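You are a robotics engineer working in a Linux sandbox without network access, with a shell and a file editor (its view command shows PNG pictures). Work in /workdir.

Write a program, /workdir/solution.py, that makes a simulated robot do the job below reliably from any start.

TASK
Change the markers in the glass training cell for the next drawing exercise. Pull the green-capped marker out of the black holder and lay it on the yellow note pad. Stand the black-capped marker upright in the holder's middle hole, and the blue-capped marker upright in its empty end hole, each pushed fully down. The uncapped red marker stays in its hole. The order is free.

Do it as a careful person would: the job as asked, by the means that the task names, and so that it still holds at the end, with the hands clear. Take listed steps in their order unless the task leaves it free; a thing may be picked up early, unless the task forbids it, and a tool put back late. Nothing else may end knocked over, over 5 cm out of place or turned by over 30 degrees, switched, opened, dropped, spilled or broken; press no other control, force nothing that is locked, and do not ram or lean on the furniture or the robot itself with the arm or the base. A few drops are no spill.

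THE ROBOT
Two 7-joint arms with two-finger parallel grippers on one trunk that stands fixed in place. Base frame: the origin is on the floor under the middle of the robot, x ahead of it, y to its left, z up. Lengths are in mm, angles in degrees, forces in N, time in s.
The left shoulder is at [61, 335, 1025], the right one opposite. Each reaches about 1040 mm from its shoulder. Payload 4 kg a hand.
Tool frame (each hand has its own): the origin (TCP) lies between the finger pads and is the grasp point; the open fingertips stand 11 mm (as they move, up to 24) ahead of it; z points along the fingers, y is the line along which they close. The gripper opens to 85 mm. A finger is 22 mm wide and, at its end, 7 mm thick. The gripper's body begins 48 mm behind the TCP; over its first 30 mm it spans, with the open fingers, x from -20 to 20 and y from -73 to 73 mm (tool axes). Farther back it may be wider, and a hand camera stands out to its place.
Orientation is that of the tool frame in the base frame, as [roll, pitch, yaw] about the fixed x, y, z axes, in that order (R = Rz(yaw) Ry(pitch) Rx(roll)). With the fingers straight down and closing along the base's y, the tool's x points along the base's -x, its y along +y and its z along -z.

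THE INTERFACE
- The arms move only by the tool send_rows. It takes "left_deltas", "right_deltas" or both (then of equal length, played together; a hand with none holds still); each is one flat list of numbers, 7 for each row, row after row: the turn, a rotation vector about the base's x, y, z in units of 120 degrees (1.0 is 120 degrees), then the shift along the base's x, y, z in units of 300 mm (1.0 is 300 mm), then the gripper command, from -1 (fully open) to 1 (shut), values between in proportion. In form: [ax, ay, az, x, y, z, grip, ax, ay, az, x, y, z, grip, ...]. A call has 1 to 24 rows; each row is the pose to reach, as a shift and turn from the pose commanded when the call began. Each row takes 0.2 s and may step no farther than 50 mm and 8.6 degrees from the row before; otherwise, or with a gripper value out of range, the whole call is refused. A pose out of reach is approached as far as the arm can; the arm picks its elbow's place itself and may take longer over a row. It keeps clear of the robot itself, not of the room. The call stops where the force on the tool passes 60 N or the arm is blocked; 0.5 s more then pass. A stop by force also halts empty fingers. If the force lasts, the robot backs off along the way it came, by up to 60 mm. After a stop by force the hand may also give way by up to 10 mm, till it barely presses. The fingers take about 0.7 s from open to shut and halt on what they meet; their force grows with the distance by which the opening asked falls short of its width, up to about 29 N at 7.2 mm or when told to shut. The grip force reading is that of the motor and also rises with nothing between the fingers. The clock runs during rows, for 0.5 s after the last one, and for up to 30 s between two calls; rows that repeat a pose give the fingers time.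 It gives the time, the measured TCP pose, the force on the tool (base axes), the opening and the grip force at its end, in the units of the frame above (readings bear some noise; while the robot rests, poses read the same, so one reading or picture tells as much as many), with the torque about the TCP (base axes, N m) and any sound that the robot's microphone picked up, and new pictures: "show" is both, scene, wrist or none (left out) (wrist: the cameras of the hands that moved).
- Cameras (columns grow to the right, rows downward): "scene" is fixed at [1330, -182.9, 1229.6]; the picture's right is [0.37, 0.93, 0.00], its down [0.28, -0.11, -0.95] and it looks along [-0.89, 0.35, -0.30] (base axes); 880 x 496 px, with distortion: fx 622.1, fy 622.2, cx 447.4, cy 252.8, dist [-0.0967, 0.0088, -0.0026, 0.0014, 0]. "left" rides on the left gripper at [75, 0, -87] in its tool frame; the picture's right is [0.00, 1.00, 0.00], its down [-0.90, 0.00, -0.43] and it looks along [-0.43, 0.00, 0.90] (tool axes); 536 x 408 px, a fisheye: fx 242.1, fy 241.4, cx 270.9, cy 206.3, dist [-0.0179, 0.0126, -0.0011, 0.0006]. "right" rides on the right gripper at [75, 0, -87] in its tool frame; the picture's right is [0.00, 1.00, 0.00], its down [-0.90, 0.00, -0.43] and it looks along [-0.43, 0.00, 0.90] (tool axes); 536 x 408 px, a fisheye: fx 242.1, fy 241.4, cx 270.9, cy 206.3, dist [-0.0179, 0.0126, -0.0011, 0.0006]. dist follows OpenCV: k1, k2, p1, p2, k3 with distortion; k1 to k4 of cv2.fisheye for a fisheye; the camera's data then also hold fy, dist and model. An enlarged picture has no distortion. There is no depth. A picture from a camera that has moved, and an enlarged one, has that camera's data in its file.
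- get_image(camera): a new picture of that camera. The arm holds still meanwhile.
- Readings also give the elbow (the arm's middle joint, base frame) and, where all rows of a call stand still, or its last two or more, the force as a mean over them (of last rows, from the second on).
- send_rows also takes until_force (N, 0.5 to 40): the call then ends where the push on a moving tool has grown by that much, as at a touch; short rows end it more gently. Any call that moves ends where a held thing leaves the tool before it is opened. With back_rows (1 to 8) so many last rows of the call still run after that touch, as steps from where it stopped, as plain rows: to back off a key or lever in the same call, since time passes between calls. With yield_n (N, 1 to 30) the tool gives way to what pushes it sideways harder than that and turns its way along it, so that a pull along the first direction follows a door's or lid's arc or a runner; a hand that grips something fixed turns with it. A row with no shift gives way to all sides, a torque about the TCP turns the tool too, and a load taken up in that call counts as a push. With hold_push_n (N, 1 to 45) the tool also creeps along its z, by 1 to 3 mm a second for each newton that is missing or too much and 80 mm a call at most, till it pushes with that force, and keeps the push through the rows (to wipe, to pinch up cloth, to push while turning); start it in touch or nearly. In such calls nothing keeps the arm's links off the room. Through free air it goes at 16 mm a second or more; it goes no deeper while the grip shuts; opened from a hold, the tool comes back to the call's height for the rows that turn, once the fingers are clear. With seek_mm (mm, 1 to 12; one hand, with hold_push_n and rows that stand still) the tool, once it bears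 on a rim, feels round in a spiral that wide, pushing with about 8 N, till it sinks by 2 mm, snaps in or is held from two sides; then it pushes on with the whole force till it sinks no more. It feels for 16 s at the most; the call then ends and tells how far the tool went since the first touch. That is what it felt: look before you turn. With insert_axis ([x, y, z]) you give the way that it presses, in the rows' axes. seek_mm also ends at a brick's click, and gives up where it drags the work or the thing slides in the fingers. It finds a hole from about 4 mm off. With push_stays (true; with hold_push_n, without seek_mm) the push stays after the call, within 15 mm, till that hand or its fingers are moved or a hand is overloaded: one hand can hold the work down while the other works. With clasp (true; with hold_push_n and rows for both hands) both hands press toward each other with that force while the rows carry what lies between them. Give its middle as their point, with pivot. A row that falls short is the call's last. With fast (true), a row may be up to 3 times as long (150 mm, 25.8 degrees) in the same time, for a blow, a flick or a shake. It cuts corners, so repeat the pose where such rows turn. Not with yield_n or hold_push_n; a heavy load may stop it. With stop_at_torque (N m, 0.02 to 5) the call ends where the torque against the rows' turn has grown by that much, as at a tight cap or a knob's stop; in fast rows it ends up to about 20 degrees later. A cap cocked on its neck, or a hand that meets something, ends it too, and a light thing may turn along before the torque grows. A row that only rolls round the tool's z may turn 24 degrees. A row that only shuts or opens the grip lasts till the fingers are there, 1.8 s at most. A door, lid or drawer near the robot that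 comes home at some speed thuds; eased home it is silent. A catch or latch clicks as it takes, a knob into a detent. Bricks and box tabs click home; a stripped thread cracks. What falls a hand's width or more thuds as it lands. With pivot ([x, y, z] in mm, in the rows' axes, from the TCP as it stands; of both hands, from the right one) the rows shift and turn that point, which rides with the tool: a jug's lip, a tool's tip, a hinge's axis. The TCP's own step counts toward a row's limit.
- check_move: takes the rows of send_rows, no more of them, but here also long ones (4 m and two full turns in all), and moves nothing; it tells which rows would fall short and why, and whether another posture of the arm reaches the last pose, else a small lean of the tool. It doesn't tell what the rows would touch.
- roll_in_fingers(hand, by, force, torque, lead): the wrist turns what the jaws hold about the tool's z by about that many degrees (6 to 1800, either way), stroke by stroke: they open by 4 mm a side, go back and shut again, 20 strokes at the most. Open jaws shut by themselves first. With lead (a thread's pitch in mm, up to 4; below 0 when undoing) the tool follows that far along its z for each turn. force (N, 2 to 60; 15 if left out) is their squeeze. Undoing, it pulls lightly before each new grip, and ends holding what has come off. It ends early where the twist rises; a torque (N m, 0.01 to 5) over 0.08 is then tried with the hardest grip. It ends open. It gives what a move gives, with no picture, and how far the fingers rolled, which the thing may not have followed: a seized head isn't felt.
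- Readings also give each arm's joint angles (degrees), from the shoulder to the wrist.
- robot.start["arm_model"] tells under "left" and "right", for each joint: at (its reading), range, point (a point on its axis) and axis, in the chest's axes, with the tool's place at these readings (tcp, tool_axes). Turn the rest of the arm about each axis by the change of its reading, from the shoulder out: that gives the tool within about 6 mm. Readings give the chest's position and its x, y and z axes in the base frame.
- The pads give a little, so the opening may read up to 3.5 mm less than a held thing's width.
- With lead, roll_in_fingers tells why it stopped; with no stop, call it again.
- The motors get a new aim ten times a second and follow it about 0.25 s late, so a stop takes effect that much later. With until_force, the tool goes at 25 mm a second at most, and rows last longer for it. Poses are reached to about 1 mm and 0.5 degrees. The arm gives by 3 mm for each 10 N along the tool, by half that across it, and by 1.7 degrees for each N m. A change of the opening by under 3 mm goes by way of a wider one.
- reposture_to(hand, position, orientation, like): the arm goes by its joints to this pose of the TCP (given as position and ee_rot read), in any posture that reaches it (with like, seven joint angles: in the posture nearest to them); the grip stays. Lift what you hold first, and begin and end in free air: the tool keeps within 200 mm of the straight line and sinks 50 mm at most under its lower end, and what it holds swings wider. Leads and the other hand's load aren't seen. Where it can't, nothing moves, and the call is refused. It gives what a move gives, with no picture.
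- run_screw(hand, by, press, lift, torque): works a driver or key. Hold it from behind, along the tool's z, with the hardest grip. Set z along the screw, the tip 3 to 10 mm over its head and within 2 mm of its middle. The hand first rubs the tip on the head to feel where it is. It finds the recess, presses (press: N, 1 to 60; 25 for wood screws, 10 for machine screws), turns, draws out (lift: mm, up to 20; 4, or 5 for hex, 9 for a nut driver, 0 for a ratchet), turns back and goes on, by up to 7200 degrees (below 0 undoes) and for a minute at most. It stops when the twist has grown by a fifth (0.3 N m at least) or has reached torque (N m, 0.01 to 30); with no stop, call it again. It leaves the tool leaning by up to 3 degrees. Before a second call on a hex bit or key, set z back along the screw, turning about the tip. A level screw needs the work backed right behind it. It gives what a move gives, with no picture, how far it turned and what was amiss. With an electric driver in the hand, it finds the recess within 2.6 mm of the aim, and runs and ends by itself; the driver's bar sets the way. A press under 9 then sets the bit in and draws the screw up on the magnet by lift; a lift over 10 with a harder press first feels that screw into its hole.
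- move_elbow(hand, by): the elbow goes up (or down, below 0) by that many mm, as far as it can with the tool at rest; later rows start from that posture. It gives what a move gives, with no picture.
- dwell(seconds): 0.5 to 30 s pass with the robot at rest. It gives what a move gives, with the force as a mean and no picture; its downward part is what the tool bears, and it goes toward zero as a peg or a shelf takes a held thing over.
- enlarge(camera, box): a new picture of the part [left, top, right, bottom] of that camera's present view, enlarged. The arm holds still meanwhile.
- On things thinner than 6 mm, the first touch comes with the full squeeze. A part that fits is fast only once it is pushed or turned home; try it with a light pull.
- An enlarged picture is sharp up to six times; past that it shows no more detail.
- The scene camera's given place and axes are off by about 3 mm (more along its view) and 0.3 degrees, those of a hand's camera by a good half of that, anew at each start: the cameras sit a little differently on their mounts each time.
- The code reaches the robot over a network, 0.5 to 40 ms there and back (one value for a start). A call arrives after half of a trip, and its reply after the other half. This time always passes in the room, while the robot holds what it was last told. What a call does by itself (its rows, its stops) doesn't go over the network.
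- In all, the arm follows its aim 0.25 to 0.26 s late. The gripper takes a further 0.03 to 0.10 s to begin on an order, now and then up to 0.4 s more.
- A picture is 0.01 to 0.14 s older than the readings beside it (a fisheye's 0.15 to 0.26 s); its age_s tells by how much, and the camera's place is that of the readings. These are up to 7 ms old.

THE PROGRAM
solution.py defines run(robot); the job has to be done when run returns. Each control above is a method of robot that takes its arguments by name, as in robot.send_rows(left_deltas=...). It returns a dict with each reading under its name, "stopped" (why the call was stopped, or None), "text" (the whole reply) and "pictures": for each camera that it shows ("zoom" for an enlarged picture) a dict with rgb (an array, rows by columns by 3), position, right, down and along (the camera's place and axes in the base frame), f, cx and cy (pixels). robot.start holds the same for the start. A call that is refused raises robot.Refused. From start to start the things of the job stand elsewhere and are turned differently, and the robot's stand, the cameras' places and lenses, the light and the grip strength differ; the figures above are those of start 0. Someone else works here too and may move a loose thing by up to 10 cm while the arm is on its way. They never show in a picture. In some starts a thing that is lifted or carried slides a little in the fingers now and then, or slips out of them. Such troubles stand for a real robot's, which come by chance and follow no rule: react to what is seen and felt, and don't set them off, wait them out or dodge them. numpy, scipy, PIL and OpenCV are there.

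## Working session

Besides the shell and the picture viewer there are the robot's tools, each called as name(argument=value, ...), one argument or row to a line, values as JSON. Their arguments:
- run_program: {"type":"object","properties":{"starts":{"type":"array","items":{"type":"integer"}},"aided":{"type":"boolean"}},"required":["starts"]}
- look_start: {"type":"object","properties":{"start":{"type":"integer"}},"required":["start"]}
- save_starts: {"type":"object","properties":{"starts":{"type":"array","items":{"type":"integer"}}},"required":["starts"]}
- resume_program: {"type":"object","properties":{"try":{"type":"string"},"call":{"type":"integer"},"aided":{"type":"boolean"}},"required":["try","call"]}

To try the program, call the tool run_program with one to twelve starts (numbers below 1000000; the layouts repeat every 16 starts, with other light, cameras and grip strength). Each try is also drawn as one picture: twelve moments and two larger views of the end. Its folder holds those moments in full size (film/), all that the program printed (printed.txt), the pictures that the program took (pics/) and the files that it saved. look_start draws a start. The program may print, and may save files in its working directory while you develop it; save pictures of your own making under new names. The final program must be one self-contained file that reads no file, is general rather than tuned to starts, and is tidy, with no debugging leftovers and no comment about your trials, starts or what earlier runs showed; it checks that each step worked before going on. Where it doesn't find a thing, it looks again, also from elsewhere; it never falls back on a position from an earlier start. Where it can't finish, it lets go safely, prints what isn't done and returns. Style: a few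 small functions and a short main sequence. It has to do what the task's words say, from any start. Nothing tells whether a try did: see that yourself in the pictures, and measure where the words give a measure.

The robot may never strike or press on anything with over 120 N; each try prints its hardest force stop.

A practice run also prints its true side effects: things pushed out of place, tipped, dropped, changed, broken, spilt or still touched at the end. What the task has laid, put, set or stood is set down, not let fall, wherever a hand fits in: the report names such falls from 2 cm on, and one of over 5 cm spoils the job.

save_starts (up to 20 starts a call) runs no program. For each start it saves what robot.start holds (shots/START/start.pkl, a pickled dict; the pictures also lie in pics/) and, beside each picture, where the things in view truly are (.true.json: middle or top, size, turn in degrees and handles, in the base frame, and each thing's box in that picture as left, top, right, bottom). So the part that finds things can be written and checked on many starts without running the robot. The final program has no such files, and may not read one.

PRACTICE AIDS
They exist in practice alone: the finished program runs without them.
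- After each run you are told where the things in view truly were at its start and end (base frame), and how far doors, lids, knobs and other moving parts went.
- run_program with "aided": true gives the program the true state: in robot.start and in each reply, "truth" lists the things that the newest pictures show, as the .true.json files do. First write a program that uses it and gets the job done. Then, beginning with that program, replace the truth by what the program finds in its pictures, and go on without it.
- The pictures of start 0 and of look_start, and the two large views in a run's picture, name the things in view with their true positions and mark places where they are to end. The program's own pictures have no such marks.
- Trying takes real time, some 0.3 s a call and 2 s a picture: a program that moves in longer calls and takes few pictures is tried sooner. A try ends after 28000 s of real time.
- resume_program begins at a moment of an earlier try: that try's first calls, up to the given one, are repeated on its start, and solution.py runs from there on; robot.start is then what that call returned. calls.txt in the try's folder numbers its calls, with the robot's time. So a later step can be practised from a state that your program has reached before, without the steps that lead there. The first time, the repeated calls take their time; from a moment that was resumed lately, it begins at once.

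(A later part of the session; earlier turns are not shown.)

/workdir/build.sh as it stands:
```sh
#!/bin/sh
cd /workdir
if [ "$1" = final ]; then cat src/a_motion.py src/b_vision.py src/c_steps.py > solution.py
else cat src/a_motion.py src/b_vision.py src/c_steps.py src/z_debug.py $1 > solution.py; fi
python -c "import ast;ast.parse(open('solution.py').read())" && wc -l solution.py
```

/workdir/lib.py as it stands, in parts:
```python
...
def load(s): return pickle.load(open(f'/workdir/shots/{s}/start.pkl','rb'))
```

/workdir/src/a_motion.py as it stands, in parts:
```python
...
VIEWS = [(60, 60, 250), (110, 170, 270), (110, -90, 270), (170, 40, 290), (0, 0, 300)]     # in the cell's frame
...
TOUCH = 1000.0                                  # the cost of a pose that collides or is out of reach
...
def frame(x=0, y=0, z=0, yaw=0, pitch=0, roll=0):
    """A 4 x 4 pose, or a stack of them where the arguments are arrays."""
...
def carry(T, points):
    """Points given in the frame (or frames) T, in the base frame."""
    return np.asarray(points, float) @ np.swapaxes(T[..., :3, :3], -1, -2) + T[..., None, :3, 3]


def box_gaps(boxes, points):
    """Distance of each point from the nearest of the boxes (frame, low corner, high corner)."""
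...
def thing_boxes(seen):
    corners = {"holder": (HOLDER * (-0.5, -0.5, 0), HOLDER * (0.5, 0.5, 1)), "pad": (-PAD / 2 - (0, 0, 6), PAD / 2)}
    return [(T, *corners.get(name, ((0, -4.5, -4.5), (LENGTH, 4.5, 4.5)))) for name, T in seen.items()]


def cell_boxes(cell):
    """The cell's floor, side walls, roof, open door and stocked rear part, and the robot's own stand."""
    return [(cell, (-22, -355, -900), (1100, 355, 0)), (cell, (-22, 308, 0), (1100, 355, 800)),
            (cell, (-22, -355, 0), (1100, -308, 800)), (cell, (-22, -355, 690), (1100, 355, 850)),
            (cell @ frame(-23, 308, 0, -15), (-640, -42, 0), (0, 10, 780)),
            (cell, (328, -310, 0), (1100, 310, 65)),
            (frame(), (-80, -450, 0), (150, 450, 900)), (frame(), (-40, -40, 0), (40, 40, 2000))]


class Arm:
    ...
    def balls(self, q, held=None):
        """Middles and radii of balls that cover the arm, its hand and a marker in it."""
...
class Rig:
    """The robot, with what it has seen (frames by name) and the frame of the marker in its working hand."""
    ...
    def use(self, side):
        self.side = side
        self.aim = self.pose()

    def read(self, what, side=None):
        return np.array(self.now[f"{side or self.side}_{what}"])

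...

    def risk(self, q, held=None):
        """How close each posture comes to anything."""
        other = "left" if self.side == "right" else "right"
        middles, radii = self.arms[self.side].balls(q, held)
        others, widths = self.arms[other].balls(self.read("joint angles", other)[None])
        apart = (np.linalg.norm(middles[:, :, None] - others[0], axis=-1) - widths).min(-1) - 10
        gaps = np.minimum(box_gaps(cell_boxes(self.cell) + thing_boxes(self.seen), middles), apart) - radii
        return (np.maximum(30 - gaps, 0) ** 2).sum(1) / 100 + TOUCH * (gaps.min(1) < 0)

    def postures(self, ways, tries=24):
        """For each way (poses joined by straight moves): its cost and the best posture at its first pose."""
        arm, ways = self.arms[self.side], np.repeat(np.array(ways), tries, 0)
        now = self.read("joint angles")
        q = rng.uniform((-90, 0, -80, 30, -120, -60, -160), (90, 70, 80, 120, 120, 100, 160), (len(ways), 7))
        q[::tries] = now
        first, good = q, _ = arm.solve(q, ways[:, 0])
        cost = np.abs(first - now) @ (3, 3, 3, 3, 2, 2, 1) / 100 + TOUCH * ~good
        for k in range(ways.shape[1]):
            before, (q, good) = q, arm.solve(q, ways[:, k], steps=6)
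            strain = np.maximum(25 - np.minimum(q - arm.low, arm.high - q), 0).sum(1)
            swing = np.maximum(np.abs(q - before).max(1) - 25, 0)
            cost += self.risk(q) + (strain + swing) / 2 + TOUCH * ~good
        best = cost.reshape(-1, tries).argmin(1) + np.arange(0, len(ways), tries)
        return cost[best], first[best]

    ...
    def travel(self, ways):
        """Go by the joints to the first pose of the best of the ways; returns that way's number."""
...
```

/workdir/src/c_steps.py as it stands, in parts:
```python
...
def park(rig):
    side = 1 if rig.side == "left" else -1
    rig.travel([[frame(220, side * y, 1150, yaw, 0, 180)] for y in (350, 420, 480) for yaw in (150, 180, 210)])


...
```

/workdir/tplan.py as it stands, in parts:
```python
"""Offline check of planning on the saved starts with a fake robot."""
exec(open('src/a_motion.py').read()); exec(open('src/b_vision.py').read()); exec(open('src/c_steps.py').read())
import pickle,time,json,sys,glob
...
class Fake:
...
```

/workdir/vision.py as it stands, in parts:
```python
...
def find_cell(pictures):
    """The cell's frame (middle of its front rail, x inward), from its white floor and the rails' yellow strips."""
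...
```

View /workdir/pics/a.png

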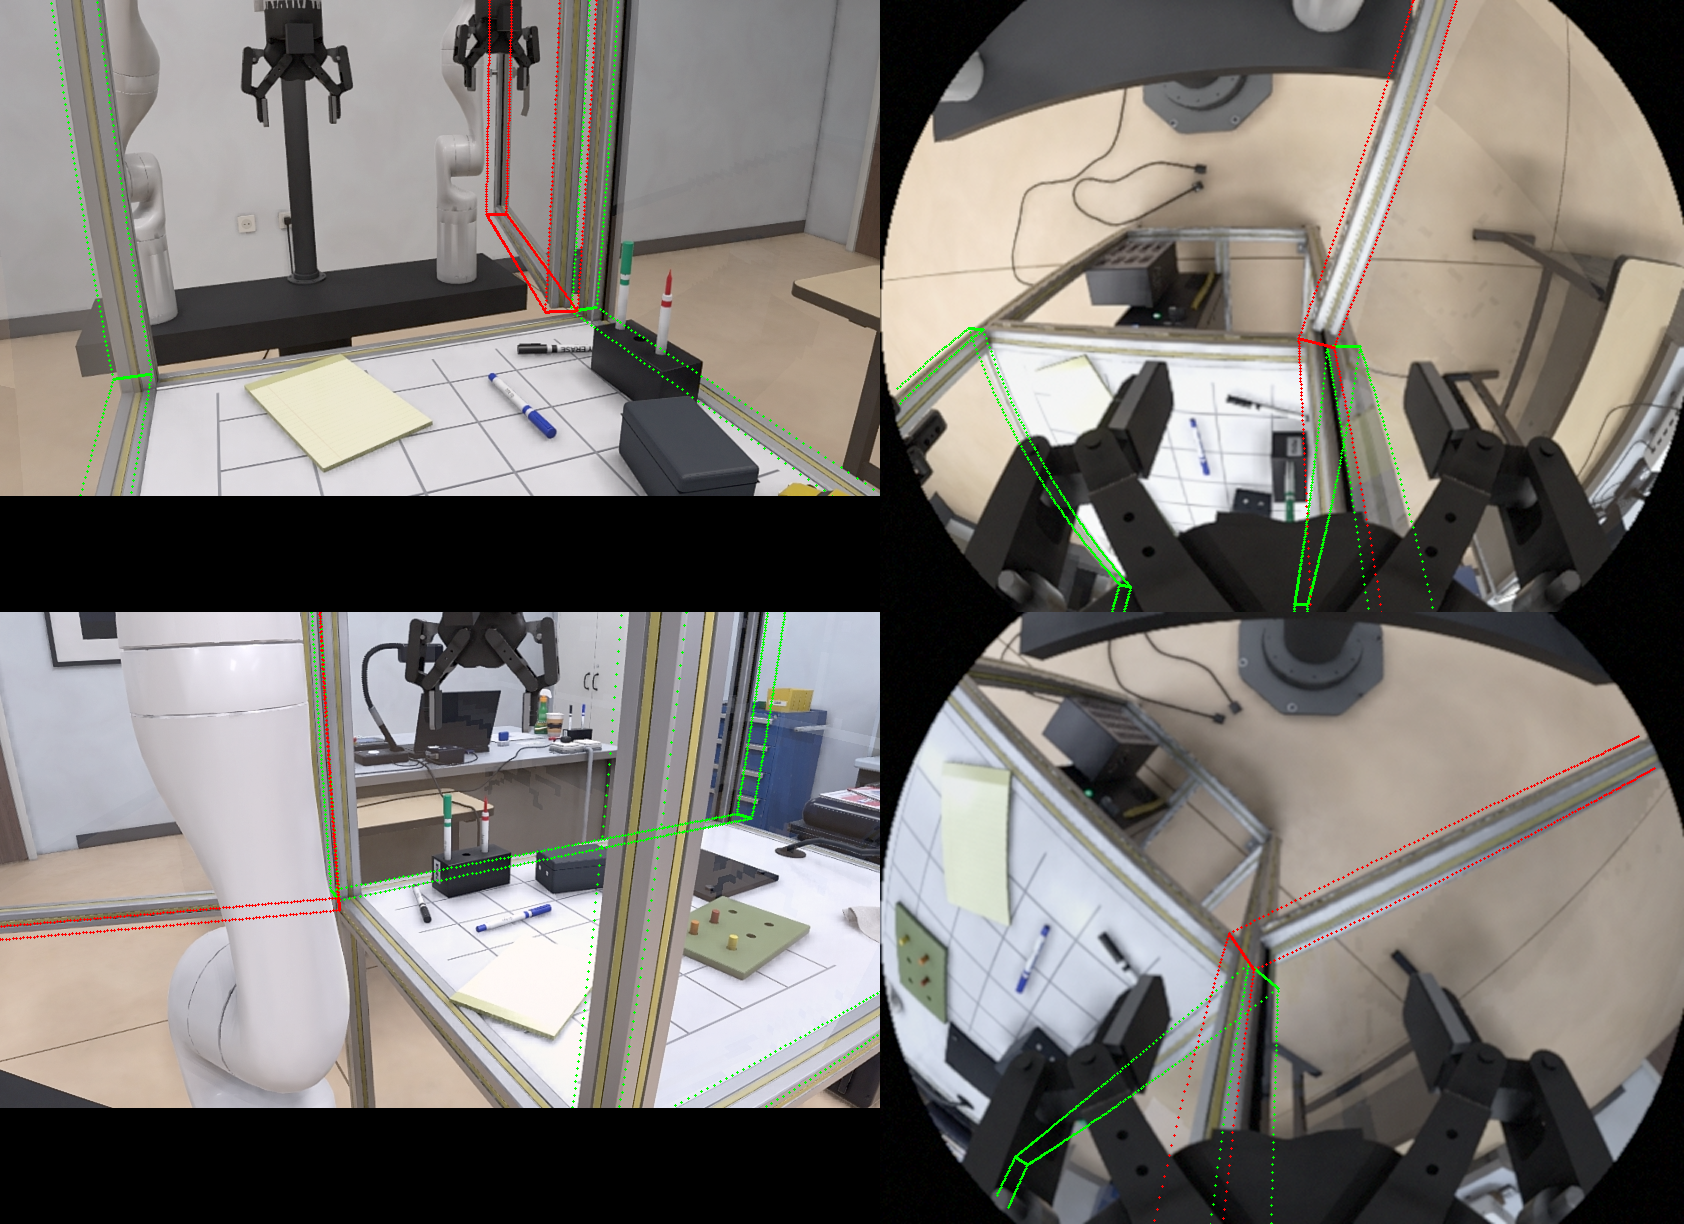

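```bash
cd /workdir && python - <<'EOF'
s=open('src/a_motion.py').read()
s=s.replace("(-640, -42, 0), (0, 10, 780)","(-640, -34, 0), (0, 10, 780)")
old=s[s.index("    def risk(self"):s.index("    def postures(")]
new='''    def risk(self, q, held=None):
        """How close each posture comes to anything; it may stay as close as the arm is now."""
        other = "left" if self.side == "right" else "right"
        middles, radii = self.arms[self.side].balls(np.r_[[self.read("joint angles")], q], held)
        others, widths = self.arms[other].balls(self.read("joint angles", other)[None])
        apart = (np.linalg.norm(middles[:, :, None] - others[0], axis=-1) - widths).min(-1) - 10
        gaps = np.minimum(box_gaps(cell_boxes(self.cell) + thing_boxes(self.seen), middles), apart) - radii
        return (np.maximum(30 - gaps[1:], 0) ** 2).sum(1) / 100 + TOUCH * (gaps[1:] < np.minimum(gaps[0], 0)).any(1)

'''
s=s.replace(old,new)
open('src/a_motion.py','w').write(s)
s=open('src/c_steps.py').read()
s=s.replace("for y in (350, 420, 480) for yaw","for y in (200, 280, 360) for yaw")
open('src/c_steps.py','w').write(s)
EOF
cat > t7.py <<'EOF'
exec(open('tplan.py').read().split('for n in map')[0])
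import os
for n in sorted(map(int,os.listdir('shots'))):
    st=pickle.load(open(f'shots/{n}/start.pkl','rb'))
    tr={}
    for f in glob.glob(f'shots/{n}/**/*.true.json',recursive=True):
        j=json.load(open(f)); j=j if isinstance(j,list) else j.get('things',j)
        for t in j: tr[t['name']]=t
    cell=find_cell(st['pictures'].values()); rig=Rig(Fake(st),cell); out=[]
    r0=rig.route
    def route(g):
        c,q=r0(g); out.append((round(c),len(q))); return c,q
    rig.route=route
    idle, working = sorted(rig.arms, key=lambda side: -np.linalg.norm(rig.arms[side].point[1] - carry(cell, [[150, 150, 0]])))
    try:
        rig.use(idle); park(rig); out.append(rig.read('position')); rig.use(working)
        rig.travel([[rig.cell @ frame(*VIEWS[0], yaw, -15, 180)] for yaw in (0, -15, 15)]); park(rig); out.append(rig.read('position'))
    except Trouble as e: out.append(e)
    d=tr.get('cell door',{})
    print(n,working,round((d.get('yaw',0)-np.degrees(np.arctan2(cell[1,0],cell[0,0])))%180,1),out,flush=True)
EOF
python t7.py; python tplan.py 10 26
```

```text
0 left 1.5 [(2, 4), array([ 220., -200., 1150.]), (12, 7), (5, 5), array([ 220.,  200., 1150.])]
1 left 1.5 [(2, 4), array([ 220., -200., 1150.]), (9, 6), (5, 5), array([ 220.,  200., 1150.])]
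2 left 1.5 [(4, 3), array([ 220., -360., 1150.]), (8, 7), (7, 6), array([ 220.,  280., 1150.])]
3 left 1.5 [(2, 4), array([ 220., -200., 1150.]), (9, 5), (6, 5), array([ 220.,  200., 1150.])]
4 left 1.5 [(1, 3), array([ 220., -200., 1150.]), (6, 6), (13, 5), array([ 220.,  200., 1150.])]
5 left 1.5 [(2, 4), array([ 220., -200., 1150.]), (6, 6), (5, 5), array([ 220.,  200., 1150.])]
6 left 1.5 [(1, 3), array([ 220., -200., 1150.]), (6, 6), (6, 5), array([ 220.,  200., 1150.])]
7 left 1.5 [(1, 3), array([ 220., -200., 1150.]), (6, 6), (6, 6), array([ 220.,  280., 1150.])]
8 left 1.5 [(1, 3), array([ 220., -200., 1150.]), (5, 6), (5, 5), array([ 220.,  200., 1150.])]
9 left 1.5 [(1, 3), array([ 220., -200., 1150.]), (12, 7), (6, 6), array([ 220.,  200., 1150.])]
10 right 46.5 [(2, 4), array([ 220.,  200., 1150.]), (35, 4), (3, 4), array([ 220., -360., 1150.])]
11 left 1.5 [(2, 4), array([ 220., -200., 1150.]), (12, 7), (5, 5), array([ 220.,  200., 1150.])]
12 left 1.5 [(1, 3), array([ 220., -200., 1150.]), (5, 6), (13, 5), array([ 220.,  200., 1150.])]
13 left 1.5 [(2, 4), array([ 220., -200., 1150.]), (7, 6), (5, 5), array([ 220.,  200., 1150.])]
14 left 1.5 [(1, 4), array([ 220., -200., 1150.]), (5, 6), (5, 5), array([ 220.,  200., 1150.])]
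15 left 1.5 [(3, 3), array([ 220., -360., 1150.]), (11, 6), (10, 5), array([ 220.,  200., 1150.])]
16 left 1.5 [(2, 4), array([ 220., -200., 1150.]), (5, 6), (5, 5), array([ 220.,  200., 1150.])]
17 left 1.5 [(2, 4), array([ 220., -200., 1150.]), (5, 7), (5, 5), array([ 220.,  200., 1150.])]
18 left 1.5 [(1, 3), array([ 220., -200., 1150.]), (9, 6), (9, 5), array([ 220.,  200., 1150.])]
19 left 1.5 [(2, 4), array([ 220., -200., 1150.]), (5, 5), (13, 5), array([ 220.,  200., 1150.])]
20 left 1.5 [(1, 3), array([ 220., -200., 1150.]), (6, 6), (5, 5), array([ 220.,  200., 1150.])]
21 left 1.5 [(2, 4), array([ 220., -200., 1150.]), (6, 5), (5, 5), array([ 220.,  200., 1150.])]
22 left 1.5 [(1, 3), array([ 220., -200., 1150.]), (6, 6), (5, 5), array([ 220.,  200., 1150.])]
23 left 1.5 [(3, 3), array([ 220., -360., 1150.]), (8, 6), (7, 6), array([ 220.,  280., 1150.])]
24 left 1.5 [(1, 3), array([ 220., -200., 1150.]), (7, 6), (6, 5), array([ 220.,  200., 1150.])]
25 left 1.5 [(1, 4), array([ 220., -200., 1150.]), (11, 7), (6, 5), array([ 220.,  200., 1150.])]
26 right 46.5 [(10, 5), array([ 220.,  200., 1150.]), (32, 4), (3, 4), array([ 220., -360., 1150.])]
27 left 1.5 [(1, 3), array([ 220., -200., 1150.]), (5, 6), (6, 6), array([ 220.,  200., 1150.])]
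28 left 1.5 [(1, 3), array([ 220., -200., 1150.]), (5, 6), (5, 5), array([ 220.,  200., 1150.])]
29 left 1.5 [(2, 4), array([ 220., -200., 1150.]), (7, 6), (12, 5), array([ 220.,  200., 1150.])]
30 left 1.5 [(2, 3), array([ 220., -200., 1150.]), (5, 6), (5, 5), array([ 220.,  200., 1150.])]
31 left 1.5 [(2, 3), array([ 220., -200., 1150.]), (6, 6), (5, 5), array([ 220.,  200., 1150.])]
34 left 1.5 [(3, 3), array([ 220., -360., 1150.]), (11, 6), (8, 5), array([ 220.,  200., 1150.])]
42 right 46.5 [(2, 4), array([ 220.,  200., 1150.]), (45, 4), (3, 4), array([ 220., -360., 1150.])]
58 right 46.5 [(10, 5), array([ 220.,  200., 1150.]), (3, 4), (5, 7), array([ 220., -200., 1150.])]
74 right 46.5 [(4, 5), array([ 220.,  200., 1150.]), (44, 4), (6, 7), array([ 220., -200., 1150.])]
10 right [ 385. -350.  845.] ([427.0, -479.0, 850.0], 73.0, [136.0, 203.0, 6.0])
  views [3. 4. 3. 3. 3.]
   green [999. 999. 999.  49.  35.  30.  34.  37.] [53. 29. 24. 21. 16. 12. 16. 31.] 2.4
   black [999. 999. 999.  45.  25.  18.  20.  25.] [999. 999. 999.  29.  21.  13.  17.  23.] 1.7
   blue [ 38.  30.  26.  22.  19.  31. 999. 999.] [999. 999. 999.  30.  22.  17.  17.  20.] 1.7
26 right [ 385. -350.  845.] ([427.0, -479.0, 850.0], 73.0, [136.0, 203.0, 6.0])
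  views [3. 4. 3. 3. 3.]
   green [999. 999. 999.  51.  39.  30.  34.  37.] [53. 29. 24. 21. 16. 12. 16. 30.] 2.0
   black [999. 999. 999.  45.  25.  18.  20.  25.] [999. 999. 999.  30.  23.  14.  17.  20.] 1.8
   blue [ 38.  30.  26.  23.  19.  32. 999. 999.] [999. 999. 999.  41.  23.  16.  17.  20.] 1.8
```

```bash
cd /workdir && ./build.sh
```

```text
754 solution.py
```

run_program(
  starts=[0,1,10],
  aided=true,
)

```text
start 0: the program ran to its end; ended at 531 s after 255 calls; force stops 0; side effects: none; picture: runs/007_start0/film.png
truly, at the start (base frame, mm): green marker middle [739.0, 281.0, 943.0], turned 180.0 degrees; note pad middle [695.0, -80.0, 850.0], turned 108.0 degrees; black marker middle [672.0, 255.0, 851.0], turned 159.0 degrees; black marker holder second hole top [778.0, 281.0, 877.0], turned -179.0 degrees; blue marker middle [766.0, 122.0, 851.0], turned -90.0 degrees; black marker holder third hole top [739.0, 281.0, 877.0], turned -179.0 degrees; cell door middle [251.0, 401.0, 1227.0], turned to 105.0 degrees (shut 0.0, open 110.0); marker cap middle [739.0, 281.0, 999.0], turned 180.0 degrees; marker cap middle [655.0, 202.0, 852.0], turned 159.0 degrees
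truly, at the end (base frame, mm): green marker middle [745.0, 287.0, 943.0], turned -146.0 degrees; note pad middle [695.0, -80.0, 850.0], turned 108.0 degrees; black marker middle [672.0, 255.0, 851.0], turned 159.0 degrees; black marker holder second hole top [778.0, 281.0, 877.0], turned -179.0 degrees; blue marker middle [766.0, 122.0, 851.0], turned -90.0 degrees; cell door middle [251.0, 401.0, 1227.0], turned to 105.0 degrees (shut 0.0, open 110.0); cell door handle middle [-15.0, 518.0, 1170.0], turned to 0.0 degrees (shut 0.0, open 90.0)
truly, parts that move: cell door turns from 0 (shut) to 110 (open) degrees: 105 at the start, 105 to 105 on the way, 105 at the end; toy car wheel turns from 0 (shut) to 360 (open) degrees: 0 at the start, 0 to 0 on the way, 0 at the end; cell door handle turns from 0 (shut) to 90 (open) degrees: 0 at the start, 0 to 0 on the way, 0 at the end
, 255.0, 851.0]), ('blue mark', [766.0, 122.0, 851.0]), ('black mar', [789.0, 282.0, 876.0])]
     holder score 1.00 (array([786.4, 274.8, 845. ]), np.float64(-0.8))
     pad score 0.39 (array([694.5, -78.1, 852. ]), np.float64(19.1))
     standing green score 0.83 [ 742.6  269.6  898.2  742.6  269.6 1038.2] ERR [  5.9  -9.2  20.2 -11.7 -26.7  22.4] 
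     lying black score 0.96 [694.6 315.3 850.8 650.3 182.5 850.8] ERR [ 2.4 -2.5  0.9  0.9 -2.  -1.6] 
     lying blue score 0.87 [699.4 118.  850.8 839.3 123.1 850.8] ERR [-0.6 -1.7  0.9 -0.6 -1.6 -1.6] 
     leans [4368.3 2229.6   58.7   35.7   30.8   26.3   29.2   32.7]
     leans [  34.1   27.    30.2 5085.1 3060.6   12.9   15.6   19.7]
TAKE green lean 20
#238 t495 transfer/take/take/travel/_where p[ 659.4  106.2 1071.6] F[ 0.4 -0.9 -0.8] w32.1   
#239 t496 transfer/take/take/travel/_where p[ 687.8  129.3 1048. ] F[-0.4  0.2 -1. ] w32.1   
#240 t498 transfer/take/take/travel/_where p[ 716.   153.1 1025.7] F[ 0.7 -0.5  0.2] w32.1   
#242 SHOT 27 transfer/take/take/look/_where [('green mar', [745.0, 287.0, 943.0]), ('note pad', [695.0, -80.0, 850.0]), ('black mar', [672.0, 255.0, 851.0]), ('blue mark', [766.0, 122.0, 851.0]), ('black mar', [789.0, 282.0, 876.0])]
     standing green score 0.89 [ 745.7  274.5  890.7  745.7  274.5 1030.7] ERR [  9.   -4.2  12.7  -8.5 -21.8  14.9] 
#243 t502 transfer/take/take/move/_where p[700.  198.6 993.7] F[ 0.3  0.2 -0.1] w32.1   
#244 t506 transfer/take/take/move/_where p[734.4 255.6 970.1] F[-0.1 -0.7 -0.4] w32.1   
#245 t508 transfer/take/take/fingers/_where p[734.4 255.6 970.1] F[-0.3 -0.3 -0.1] w0.1   
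Trying again: the fingers missed the green marker
#246 t509 let_go/fingers/_where p[734.4 255.6 970.1] F[ 0.   0.5 -0.1] w31.7   
#247 t512 let_go/move/_where p[ 733.7  255.5 1039.7] F[0.8 0.7 0.3] w31.7   
#248 t516 park/travel/_where p[ 671.3  257.6 1053. ] F[-0.6 -0.2 -0.2] w31.7   
#249 t518 park/travel/_where p[ 608.8  260.5 1066.9] F[-0.1 -0.1  0. ] w31.7   
#250 t521 park/travel/_where p[ 544.9  263.8 1081.2] F[0.3 0.2 0.6] w31.7   
#251 t523 park/travel/_where p[ 481.2  267.  1094.7] F[ 0.3 -0.6 -0.3] w31.7   
#252 t525 park/travel/_where p[ 417.5  270.1 1108.4] F[0.1 0.3 0.6] w31.7   
#253 t527 park/travel/_where p[ 351.8  273.7 1122.4] F[-0.9  0.  -0.8] w31.7   
#254 t529 park/travel/_where p[ 286.1  276.4 1136.1] F[ 0.8  0.2 -0.9] w31.7   
#255 t531 park/travel/_where p[ 219.7  279.3 1149.7] F[0.3 0.2 0.1] w31.7   
Not done: green black blue
cpu 90.392148546

start 1: the program ran to its end; ended at 601 s after 340 calls; force stops 0; side effects: none; picture: runs/007_start1/film.png
truly, at the start (base frame, mm): green marker middle [689.0, 331.0, 943.0], turned 180.0 degrees; note pad middle [637.0, -30.0, 850.0], turned 137.0 degrees; black marker middle [622.0, 305.0, 851.0], turned 159.0 degrees; black marker holder second hole top [728.0, 332.0, 877.0], turned -179.0 degrees; blue marker middle [716.0, 172.0, 851.0], turned -90.0 degrees; black marker holder third hole top [689.0, 331.0, 877.0], turned -179.0 degrees; cell door middle [201.0, 451.0, 1227.0], turned to 105.0 degrees (shut 0.0, open 110.0); marker cap middle [605.0, 252.0, 852.0], turned 159.0 degrees; cell door handle middle [-65.0, 568.0, 1170.0], turned to 0.0 degrees (shut 0.0, open 90.0)
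truly, at the end (base frame, mm): green marker middle [689.0, 330.0, 943.0], turned 178.0 degrees; note pad middle [637.0, -30.0, 850.0], turned 137.0 degrees; black marker middle [622.0, 305.0, 851.0], turned 159.0 degrees; black marker holder second hole top [728.0, 332.0, 877.0], turned -179.0 degrees; blue marker middle [716.0, 172.0, 851.0], turned -90.0 degrees; black marker holder third hole top [689.0, 331.0, 877.0], turned -179.0 degrees; cell door middle [201.0, 451.0, 1227.0], turned to 105.0 degrees (shut 0.0, open 110.0)
truly, parts that move: cell door turns from 0 (shut) to 110 (open) degrees: 105 at the start, 105 to 105 on the way, 105 at the end; cell door handle turns from 0 (shut) to 90 (open) degrees: 0 at the start, 0 to 0 on the way, 0 at the end; toy car wheel turns from 0 (shut) to 360 (open) degrees: 0 at the start, 0 to 0 on the way, 0 at the end; toy car wheel turns from 0 (shut) to 360 (open) degrees: 0 at the start, 0 to 0 on the way, 0 at the end; toy car wheel turns from 0 (shut) to 360 (open) degrees: 0 at the start, 0 to 0 on the way, 0 at the end
 876.0])]
     holder score 1.03 (array([737.1, 326.5, 845. ]), np.float64(-1.4))
     pad score 0.37 (array([639.1, -28.6, 852. ]), np.float64(47.9))
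     standing green score 0.87 [ 685.1  318.9  889.2  685.1  318.9 1029.2] ERR [ -3.9 -11.1  12.2  -3.9 -11.1  12.2] 
     lying black score 0.96 [644.3 366.3 850.8 599.6 233.6 850.8] ERR [ 2.1 -1.5  0.9  0.2 -0.9 -1.6] 
     lying blue score 0.85 [649.6 168.3 850.8 789.5 173.3 850.8] ERR [-0.4 -1.3  0.9 -0.4 -1.4 -1.6] 
     leans [3972.  2230.7   80.8   36.    31.3   26.8   29.5   33. ]
     leans [34.8 27.4 23.6 40.  17.8 12.6 16.  19.6]
TAKE green lean 20
#322 t564 transfer/take/take/travel/_where p[ 601.1  150.2 1076.1] F[-0.1  0.1 -0.1] w32.3   
#323 t566 transfer/take/take/travel/_where p[ 620.2  167.4 1056. ] F[ 0.5  0.6 -0.5] w32.3   
#324 t568 transfer/take/take/travel/_where p[ 639.7  185.1 1036.5] F[ 0.3  0.1 -0.2] w32.3   
#325 t570 transfer/take/take/travel/_where p[ 659.4  202.6 1016.3] F[-0.6 -0.5  0.2] w32.3   
#327 SHOT 43 transfer/take/take/look/_where [('green mar', [689.0, 330.0, 943.0]), ('note pad', [637.0, -30.0, 850.0]), ('black mar', [622.0, 305.0, 851.0]), ('blue mark', [716.0, 172.0, 851.0]), ('black mar', [739.0, 332.0, 876.0])]
     standing green score 0.94 [ 686.2  319.4  885.   686.2  319.4 1025. ] ERR [ -2.8 -10.6   8.   -2.8 -10.6   8. ] 
#328 t572 transfer/take/take/move/_where p[638.9 244.1 986.3] F[-0.4 -0.5 -0.2] w32.3   
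#329 t576 transfer/take/take/move/_where p[674.9 300.2 961.3] F[-0.4  0.3 -0.6] w32.3   
#330 t578 transfer/take/take/fingers/_where p[674.9 300.3 961.3] F[0.5 0.4 1.4] w0.0   
Trying again: the fingers missed the green marker
#331 t580 let_go/fingers/_where p[674.9 300.3 961.3] F[ 0.8 -1.   0.3] w32.2   
#332 t582 let_go/move/_where p[ 674.5  300.6 1031.4] F[ 0.   0.7 -0.5] w32.2   
#333 t585 park/travel/_where p[ 618.3  287.6 1047.1] F[ 0.3 -1.1  0.2] w32.2   
#334 t587 park/travel/_where p[ 561.1  275.3 1061.1] F[-0.9 -0.2 -0.5] w32.2   
#335 t590 park/travel/_where p[ 504.1  262.8 1076. ] F[ 0.8 -0.2 -0.2] w32.2   
#336 t592 park/travel/_where p[ 447.2  250.4 1091.4] F[ 0.7 -0.1 -0.7] w32.2   
#337 t594 park/travel/_where p[ 390.3  237.2 1106. ] F[ 0.2  0.3 -0.1] w32.2   
#338 t596 park/travel/_where p[ 333.9  224.9 1120.3] F[ 0.7  0.8 -0.1] w32.2   
#339 t598 park/travel/_where p[ 276.9  212.3 1135. ] F[-0.3 -0.3 -0.2] w32.2   
#340 t600 park/travel/_where p[ 219.9  199.9 1150.5] F[0.7 0.  0.4] w32.2   
Not done: green black blue
cpu 96.658761127

start 10: the program ran to its end; ended at 641 s after 303 calls; force stops 0; side effects: none; picture: runs/007_start10/film.png
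truly, at the start (base frame, mm): green marker middle [686.0, -288.0, 943.0], turned 135.0 degrees; note pad middle [427.0, -479.0, 850.0], turned 73.0 degrees; black marker middle [621.0, -259.0, 851.0], turned 114.0 degrees; black marker holder second hole top [714.0, -315.0, 877.0], turned 136.0 degrees; blue marker middle [593.0, -420.0, 851.0], turned -135.0 degrees; black marker holder third hole top [686.0, -288.0, 877.0], turned 136.0 degrees; cell door middle [426.0, 141.0, 1227.0], turned to 105.0 degrees (shut 0.0, open 110.0); marker cap middle [686.0, -288.0, 999.0], turned 135.0 degrees; marker cap middle [571.0, -285.0, 852.0], turned 114.0 degrees; marker cap middle [634.0, -458.0, 852.0], turned -135.0 degrees
truly, at the end (base frame, mm): green marker middle [688.0, -282.0, 943.0], turned 132.0 degrees; note pad middle [427.0, -479.0, 850.0], turned 73.0 degrees; black marker middle [621.0, -259.0, 851.0], turned 114.0 degrees; blue marker middle [593.0, -420.0, 851.0], turned -135.0 degrees; cell door middle [426.0, 141.0, 1227.0], turned to 105.0 degrees (shut 0.0, open 110.0); cell door handle middle [320.0, 412.0, 1170.0], turned to 0.0 degrees (shut 0.0, open 90.0)
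truly, parts that move: cell door turns from 0 (shut) to 110 (open) degrees: 105 at the start, 105 to 105 on the way, 105 at the end; cell door handle turns from 0 (shut) to 90 (open) degrees: 0 at the start, 0 to 0 on the way, 0 at the end; toy car wheel turns from 0 (shut) to 360 (open) degrees: 0 at the start, 0 to 0 on the way, 0 at the end
p.float64(-43.4))
     pad score 0.46 (array([ 426.9, -480.2,  852. ]), np.float64(-16.8))
     standing green score 0.85 [ 675.5 -285.4  902.   675.5 -285.4 1042. ] ERR [-10.2   4.8  24.5 -15.2 -12.6  25.6] 
     lying black score 0.92 [ 683.6 -227.2  850.8  558.1 -289.2  850.8] ERR [ 4.   1.4  0.9  2.7  3.9 -1.6] 
     lying blue score 0.82 [ 546.4 -375.3  850.8  649.2 -470.2  850.8] ERR [ 1.8 -0.1  0.9  2.   0.  -1.6] 
     leans [4705.2 4051.9   89.5   40.9   32.5   29.3   30.3   33.7]
     leans [57.2 30.6 24.5 20.5 15.7 11.9 17.2 31. ]
TAKE green lean 20
#285 t610 transfer/take/take/travel/_where p[ 504.8 -360.9 1083.6] F[ 0.9  0.4 -0.5] w32.1   
#286 t612 transfer/take/take/travel/_where p[ 539.8 -369.9 1072.2] F[-0.3  0.3 -0.5] w32.1   
#287 t614 transfer/take/take/travel/_where p[ 574.7 -378.2 1062. ] F[-0.9 -0.3 -0.7] w32.1   
#288 t616 transfer/take/take/travel/_where p[ 609.6 -387.4 1050.7] F[-0.5  0.  -0.4] w32.1   
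#289 t618 transfer/take/take/travel/_where p[ 643.7 -395.8 1040. ] F[ 0.4 -0.3  0.1] w32.1   
#290 t620 transfer/take/take/travel/_where p[ 679.3 -405.  1029.3] F[ 1.4  0.  -1. ] w32.1   
#292 SHOT 27 transfer/take/take/look/_where [('green mar', [688.0, -282.0, 943.0]), ('note pad', [427.0, -479.0, 850.0]), ('black mar', [621.0, -259.0, 851.0]), ('blue mark', [593.0, -420.0, 851.0]), ('black mar', [722.0, -323.0, 876.0])]
     standing green score 0.95 [ 684.8 -297.   898.7  684.8 -297.  1038.7] ERR [ -0.9  -6.8  21.2  -5.8 -24.2  22.3] 
#293 t622 transfer/take/take/move/_where p[ 657.9 -380.9  997.9] F[-0.1 -0.6  0.6] w32.1   
#294 t626 transfer/take/take/move/_where p[ 678.1 -317.3  973.8] F[ 0.9  0.3 -0.5] w32.1   
#295 t628 transfer/take/take/fingers/_where p[ 678.  -317.4  974.5] F[-0.6  0.5  0.1] w0.0   
Trying again: the fingers missed the green marker
#296 t630 let_go/fingers/_where p[ 678.  -317.4  974.5] F[-0.4 -0.8  0.7] w32.2   
#297 t632 let_go/move/_where p[ 678.  -317.5 1044.1] F[-1.1  0.7  0.4] w32.2   
#298 t634 park/travel/_where p[ 602.  -307.6 1070.9] F[-0.1  0.7  0.6] w32.2   
#299 t635 park/travel/_where p[ 526.  -295.3 1094.9] F[ 0.6 -0.5 -0.1] w32.2   
#300 t637 park/travel/_where p[ 450.3 -278.  1115.1] F[-0.2 -0.4 -0.4] w32.2   
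#301 t638 park/travel/_where p[ 374.  -255.7 1131.3] F[0.3 0.3 0.1] w32.2   
#302 t639 park/travel/_where p[ 297.2 -228.9 1142. ] F[ 0.1 -0.1  0.4] w32.2   
#303 t641 park/travel/_where p[ 219.8 -200.1 1150.4] F[-0.1 -0.4 -0.8] w32.2   
Not done: green black blue
cpu 90.354845259
```

```bash
cd /workdir && cat > sheet.py <<'EOF'
"""sheet.py run:idx,idx run:idx ... -> pics/a.png"""
import pickle,sys,glob,numpy as np
from PIL import Image,ImageDraw
ims=[]
for a in sys.argv[1:]:
    run,_,idx=a.partition(':'); d=sorted(glob.glob('runs/'+run))[0]
    S=pickle.load(open(d+'/shots.pkl','rb'))
    for i in ([int(v) for v in idx.split(',')] if idx else range(len(S))):
        im=Image.fromarray(S[i]['pic']['rgb']); ImageDraw.Draw(im).text((3,3),f"{run} {i} {S[i]['tag'][-40:]}",fill=(255,0,0)); ims.append(im)
W=Image.new('RGB',(536*3,410*((len(ims)+2)//3)))
for i,im in enumerate(ims): W.paste(im,(536*(i%3),410*(i//3)))
W.save('pics/a.png')
EOF
python sheet.py 007_start0:0,1,26 007_start1:0,1,2 007_start10:0,1,26; grep -h "pad score" runs/007_start*/printed.txt | cut -c1-90 | awk 'NR%3==1'
```

```text
     pad score 0.68 (array([695.2, -79.2, 852. ]), np.float64(18.1))
     pad score 0.61 (array([693.6, -78.6, 852. ]), np.float64(18.6))
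     pad score 0.39 (array([695.2, -77.9, 852. ]), np.float64(18.6))
     pad score 0.39 (array([693.8, -79.2, 852. ]), np.float64(18.0))
     pad score 0.39 (array([694.4, -78.6, 852. ]), np.float64(18.3))
     pad score 0.37 (array([639.3, -28.5, 852. ]), np.float64(48.1))
     pad score 0.71 (array([636.5, -31.1, 852. ]), np.float64(47.4))
     pad score 0.71 (array([638.6, -29.4, 852. ]), np.float64(46.4))
     pad score 0.27 None
     pad score 0.27 None
     pad score 0.27 None
     pad score 0.27 None
     pad score 0.24 None
     pad score 0.34 None
     pad score 0.45 (array([637.3, -29.7, 852. ]), np.float64(47.1))
     pad score 0.46 (array([ 427.7, -480.2,  852. ]), np.float64(-16.4))
     pad score 0.47 (array([ 428. , -479.7,  852. ]), np.float64(-16.3))
     pad score 0.47 (array([ 428.4, -480.5,  852. ]), np.float64(-16.5))
     pad score 0.46 (array([ 428.1, -480.7,  852. ]), np.float64(-16.4))
     pad score 0.46 (array([ 426.9, -480.2,  852. ]), np.float64(-16.8))
```

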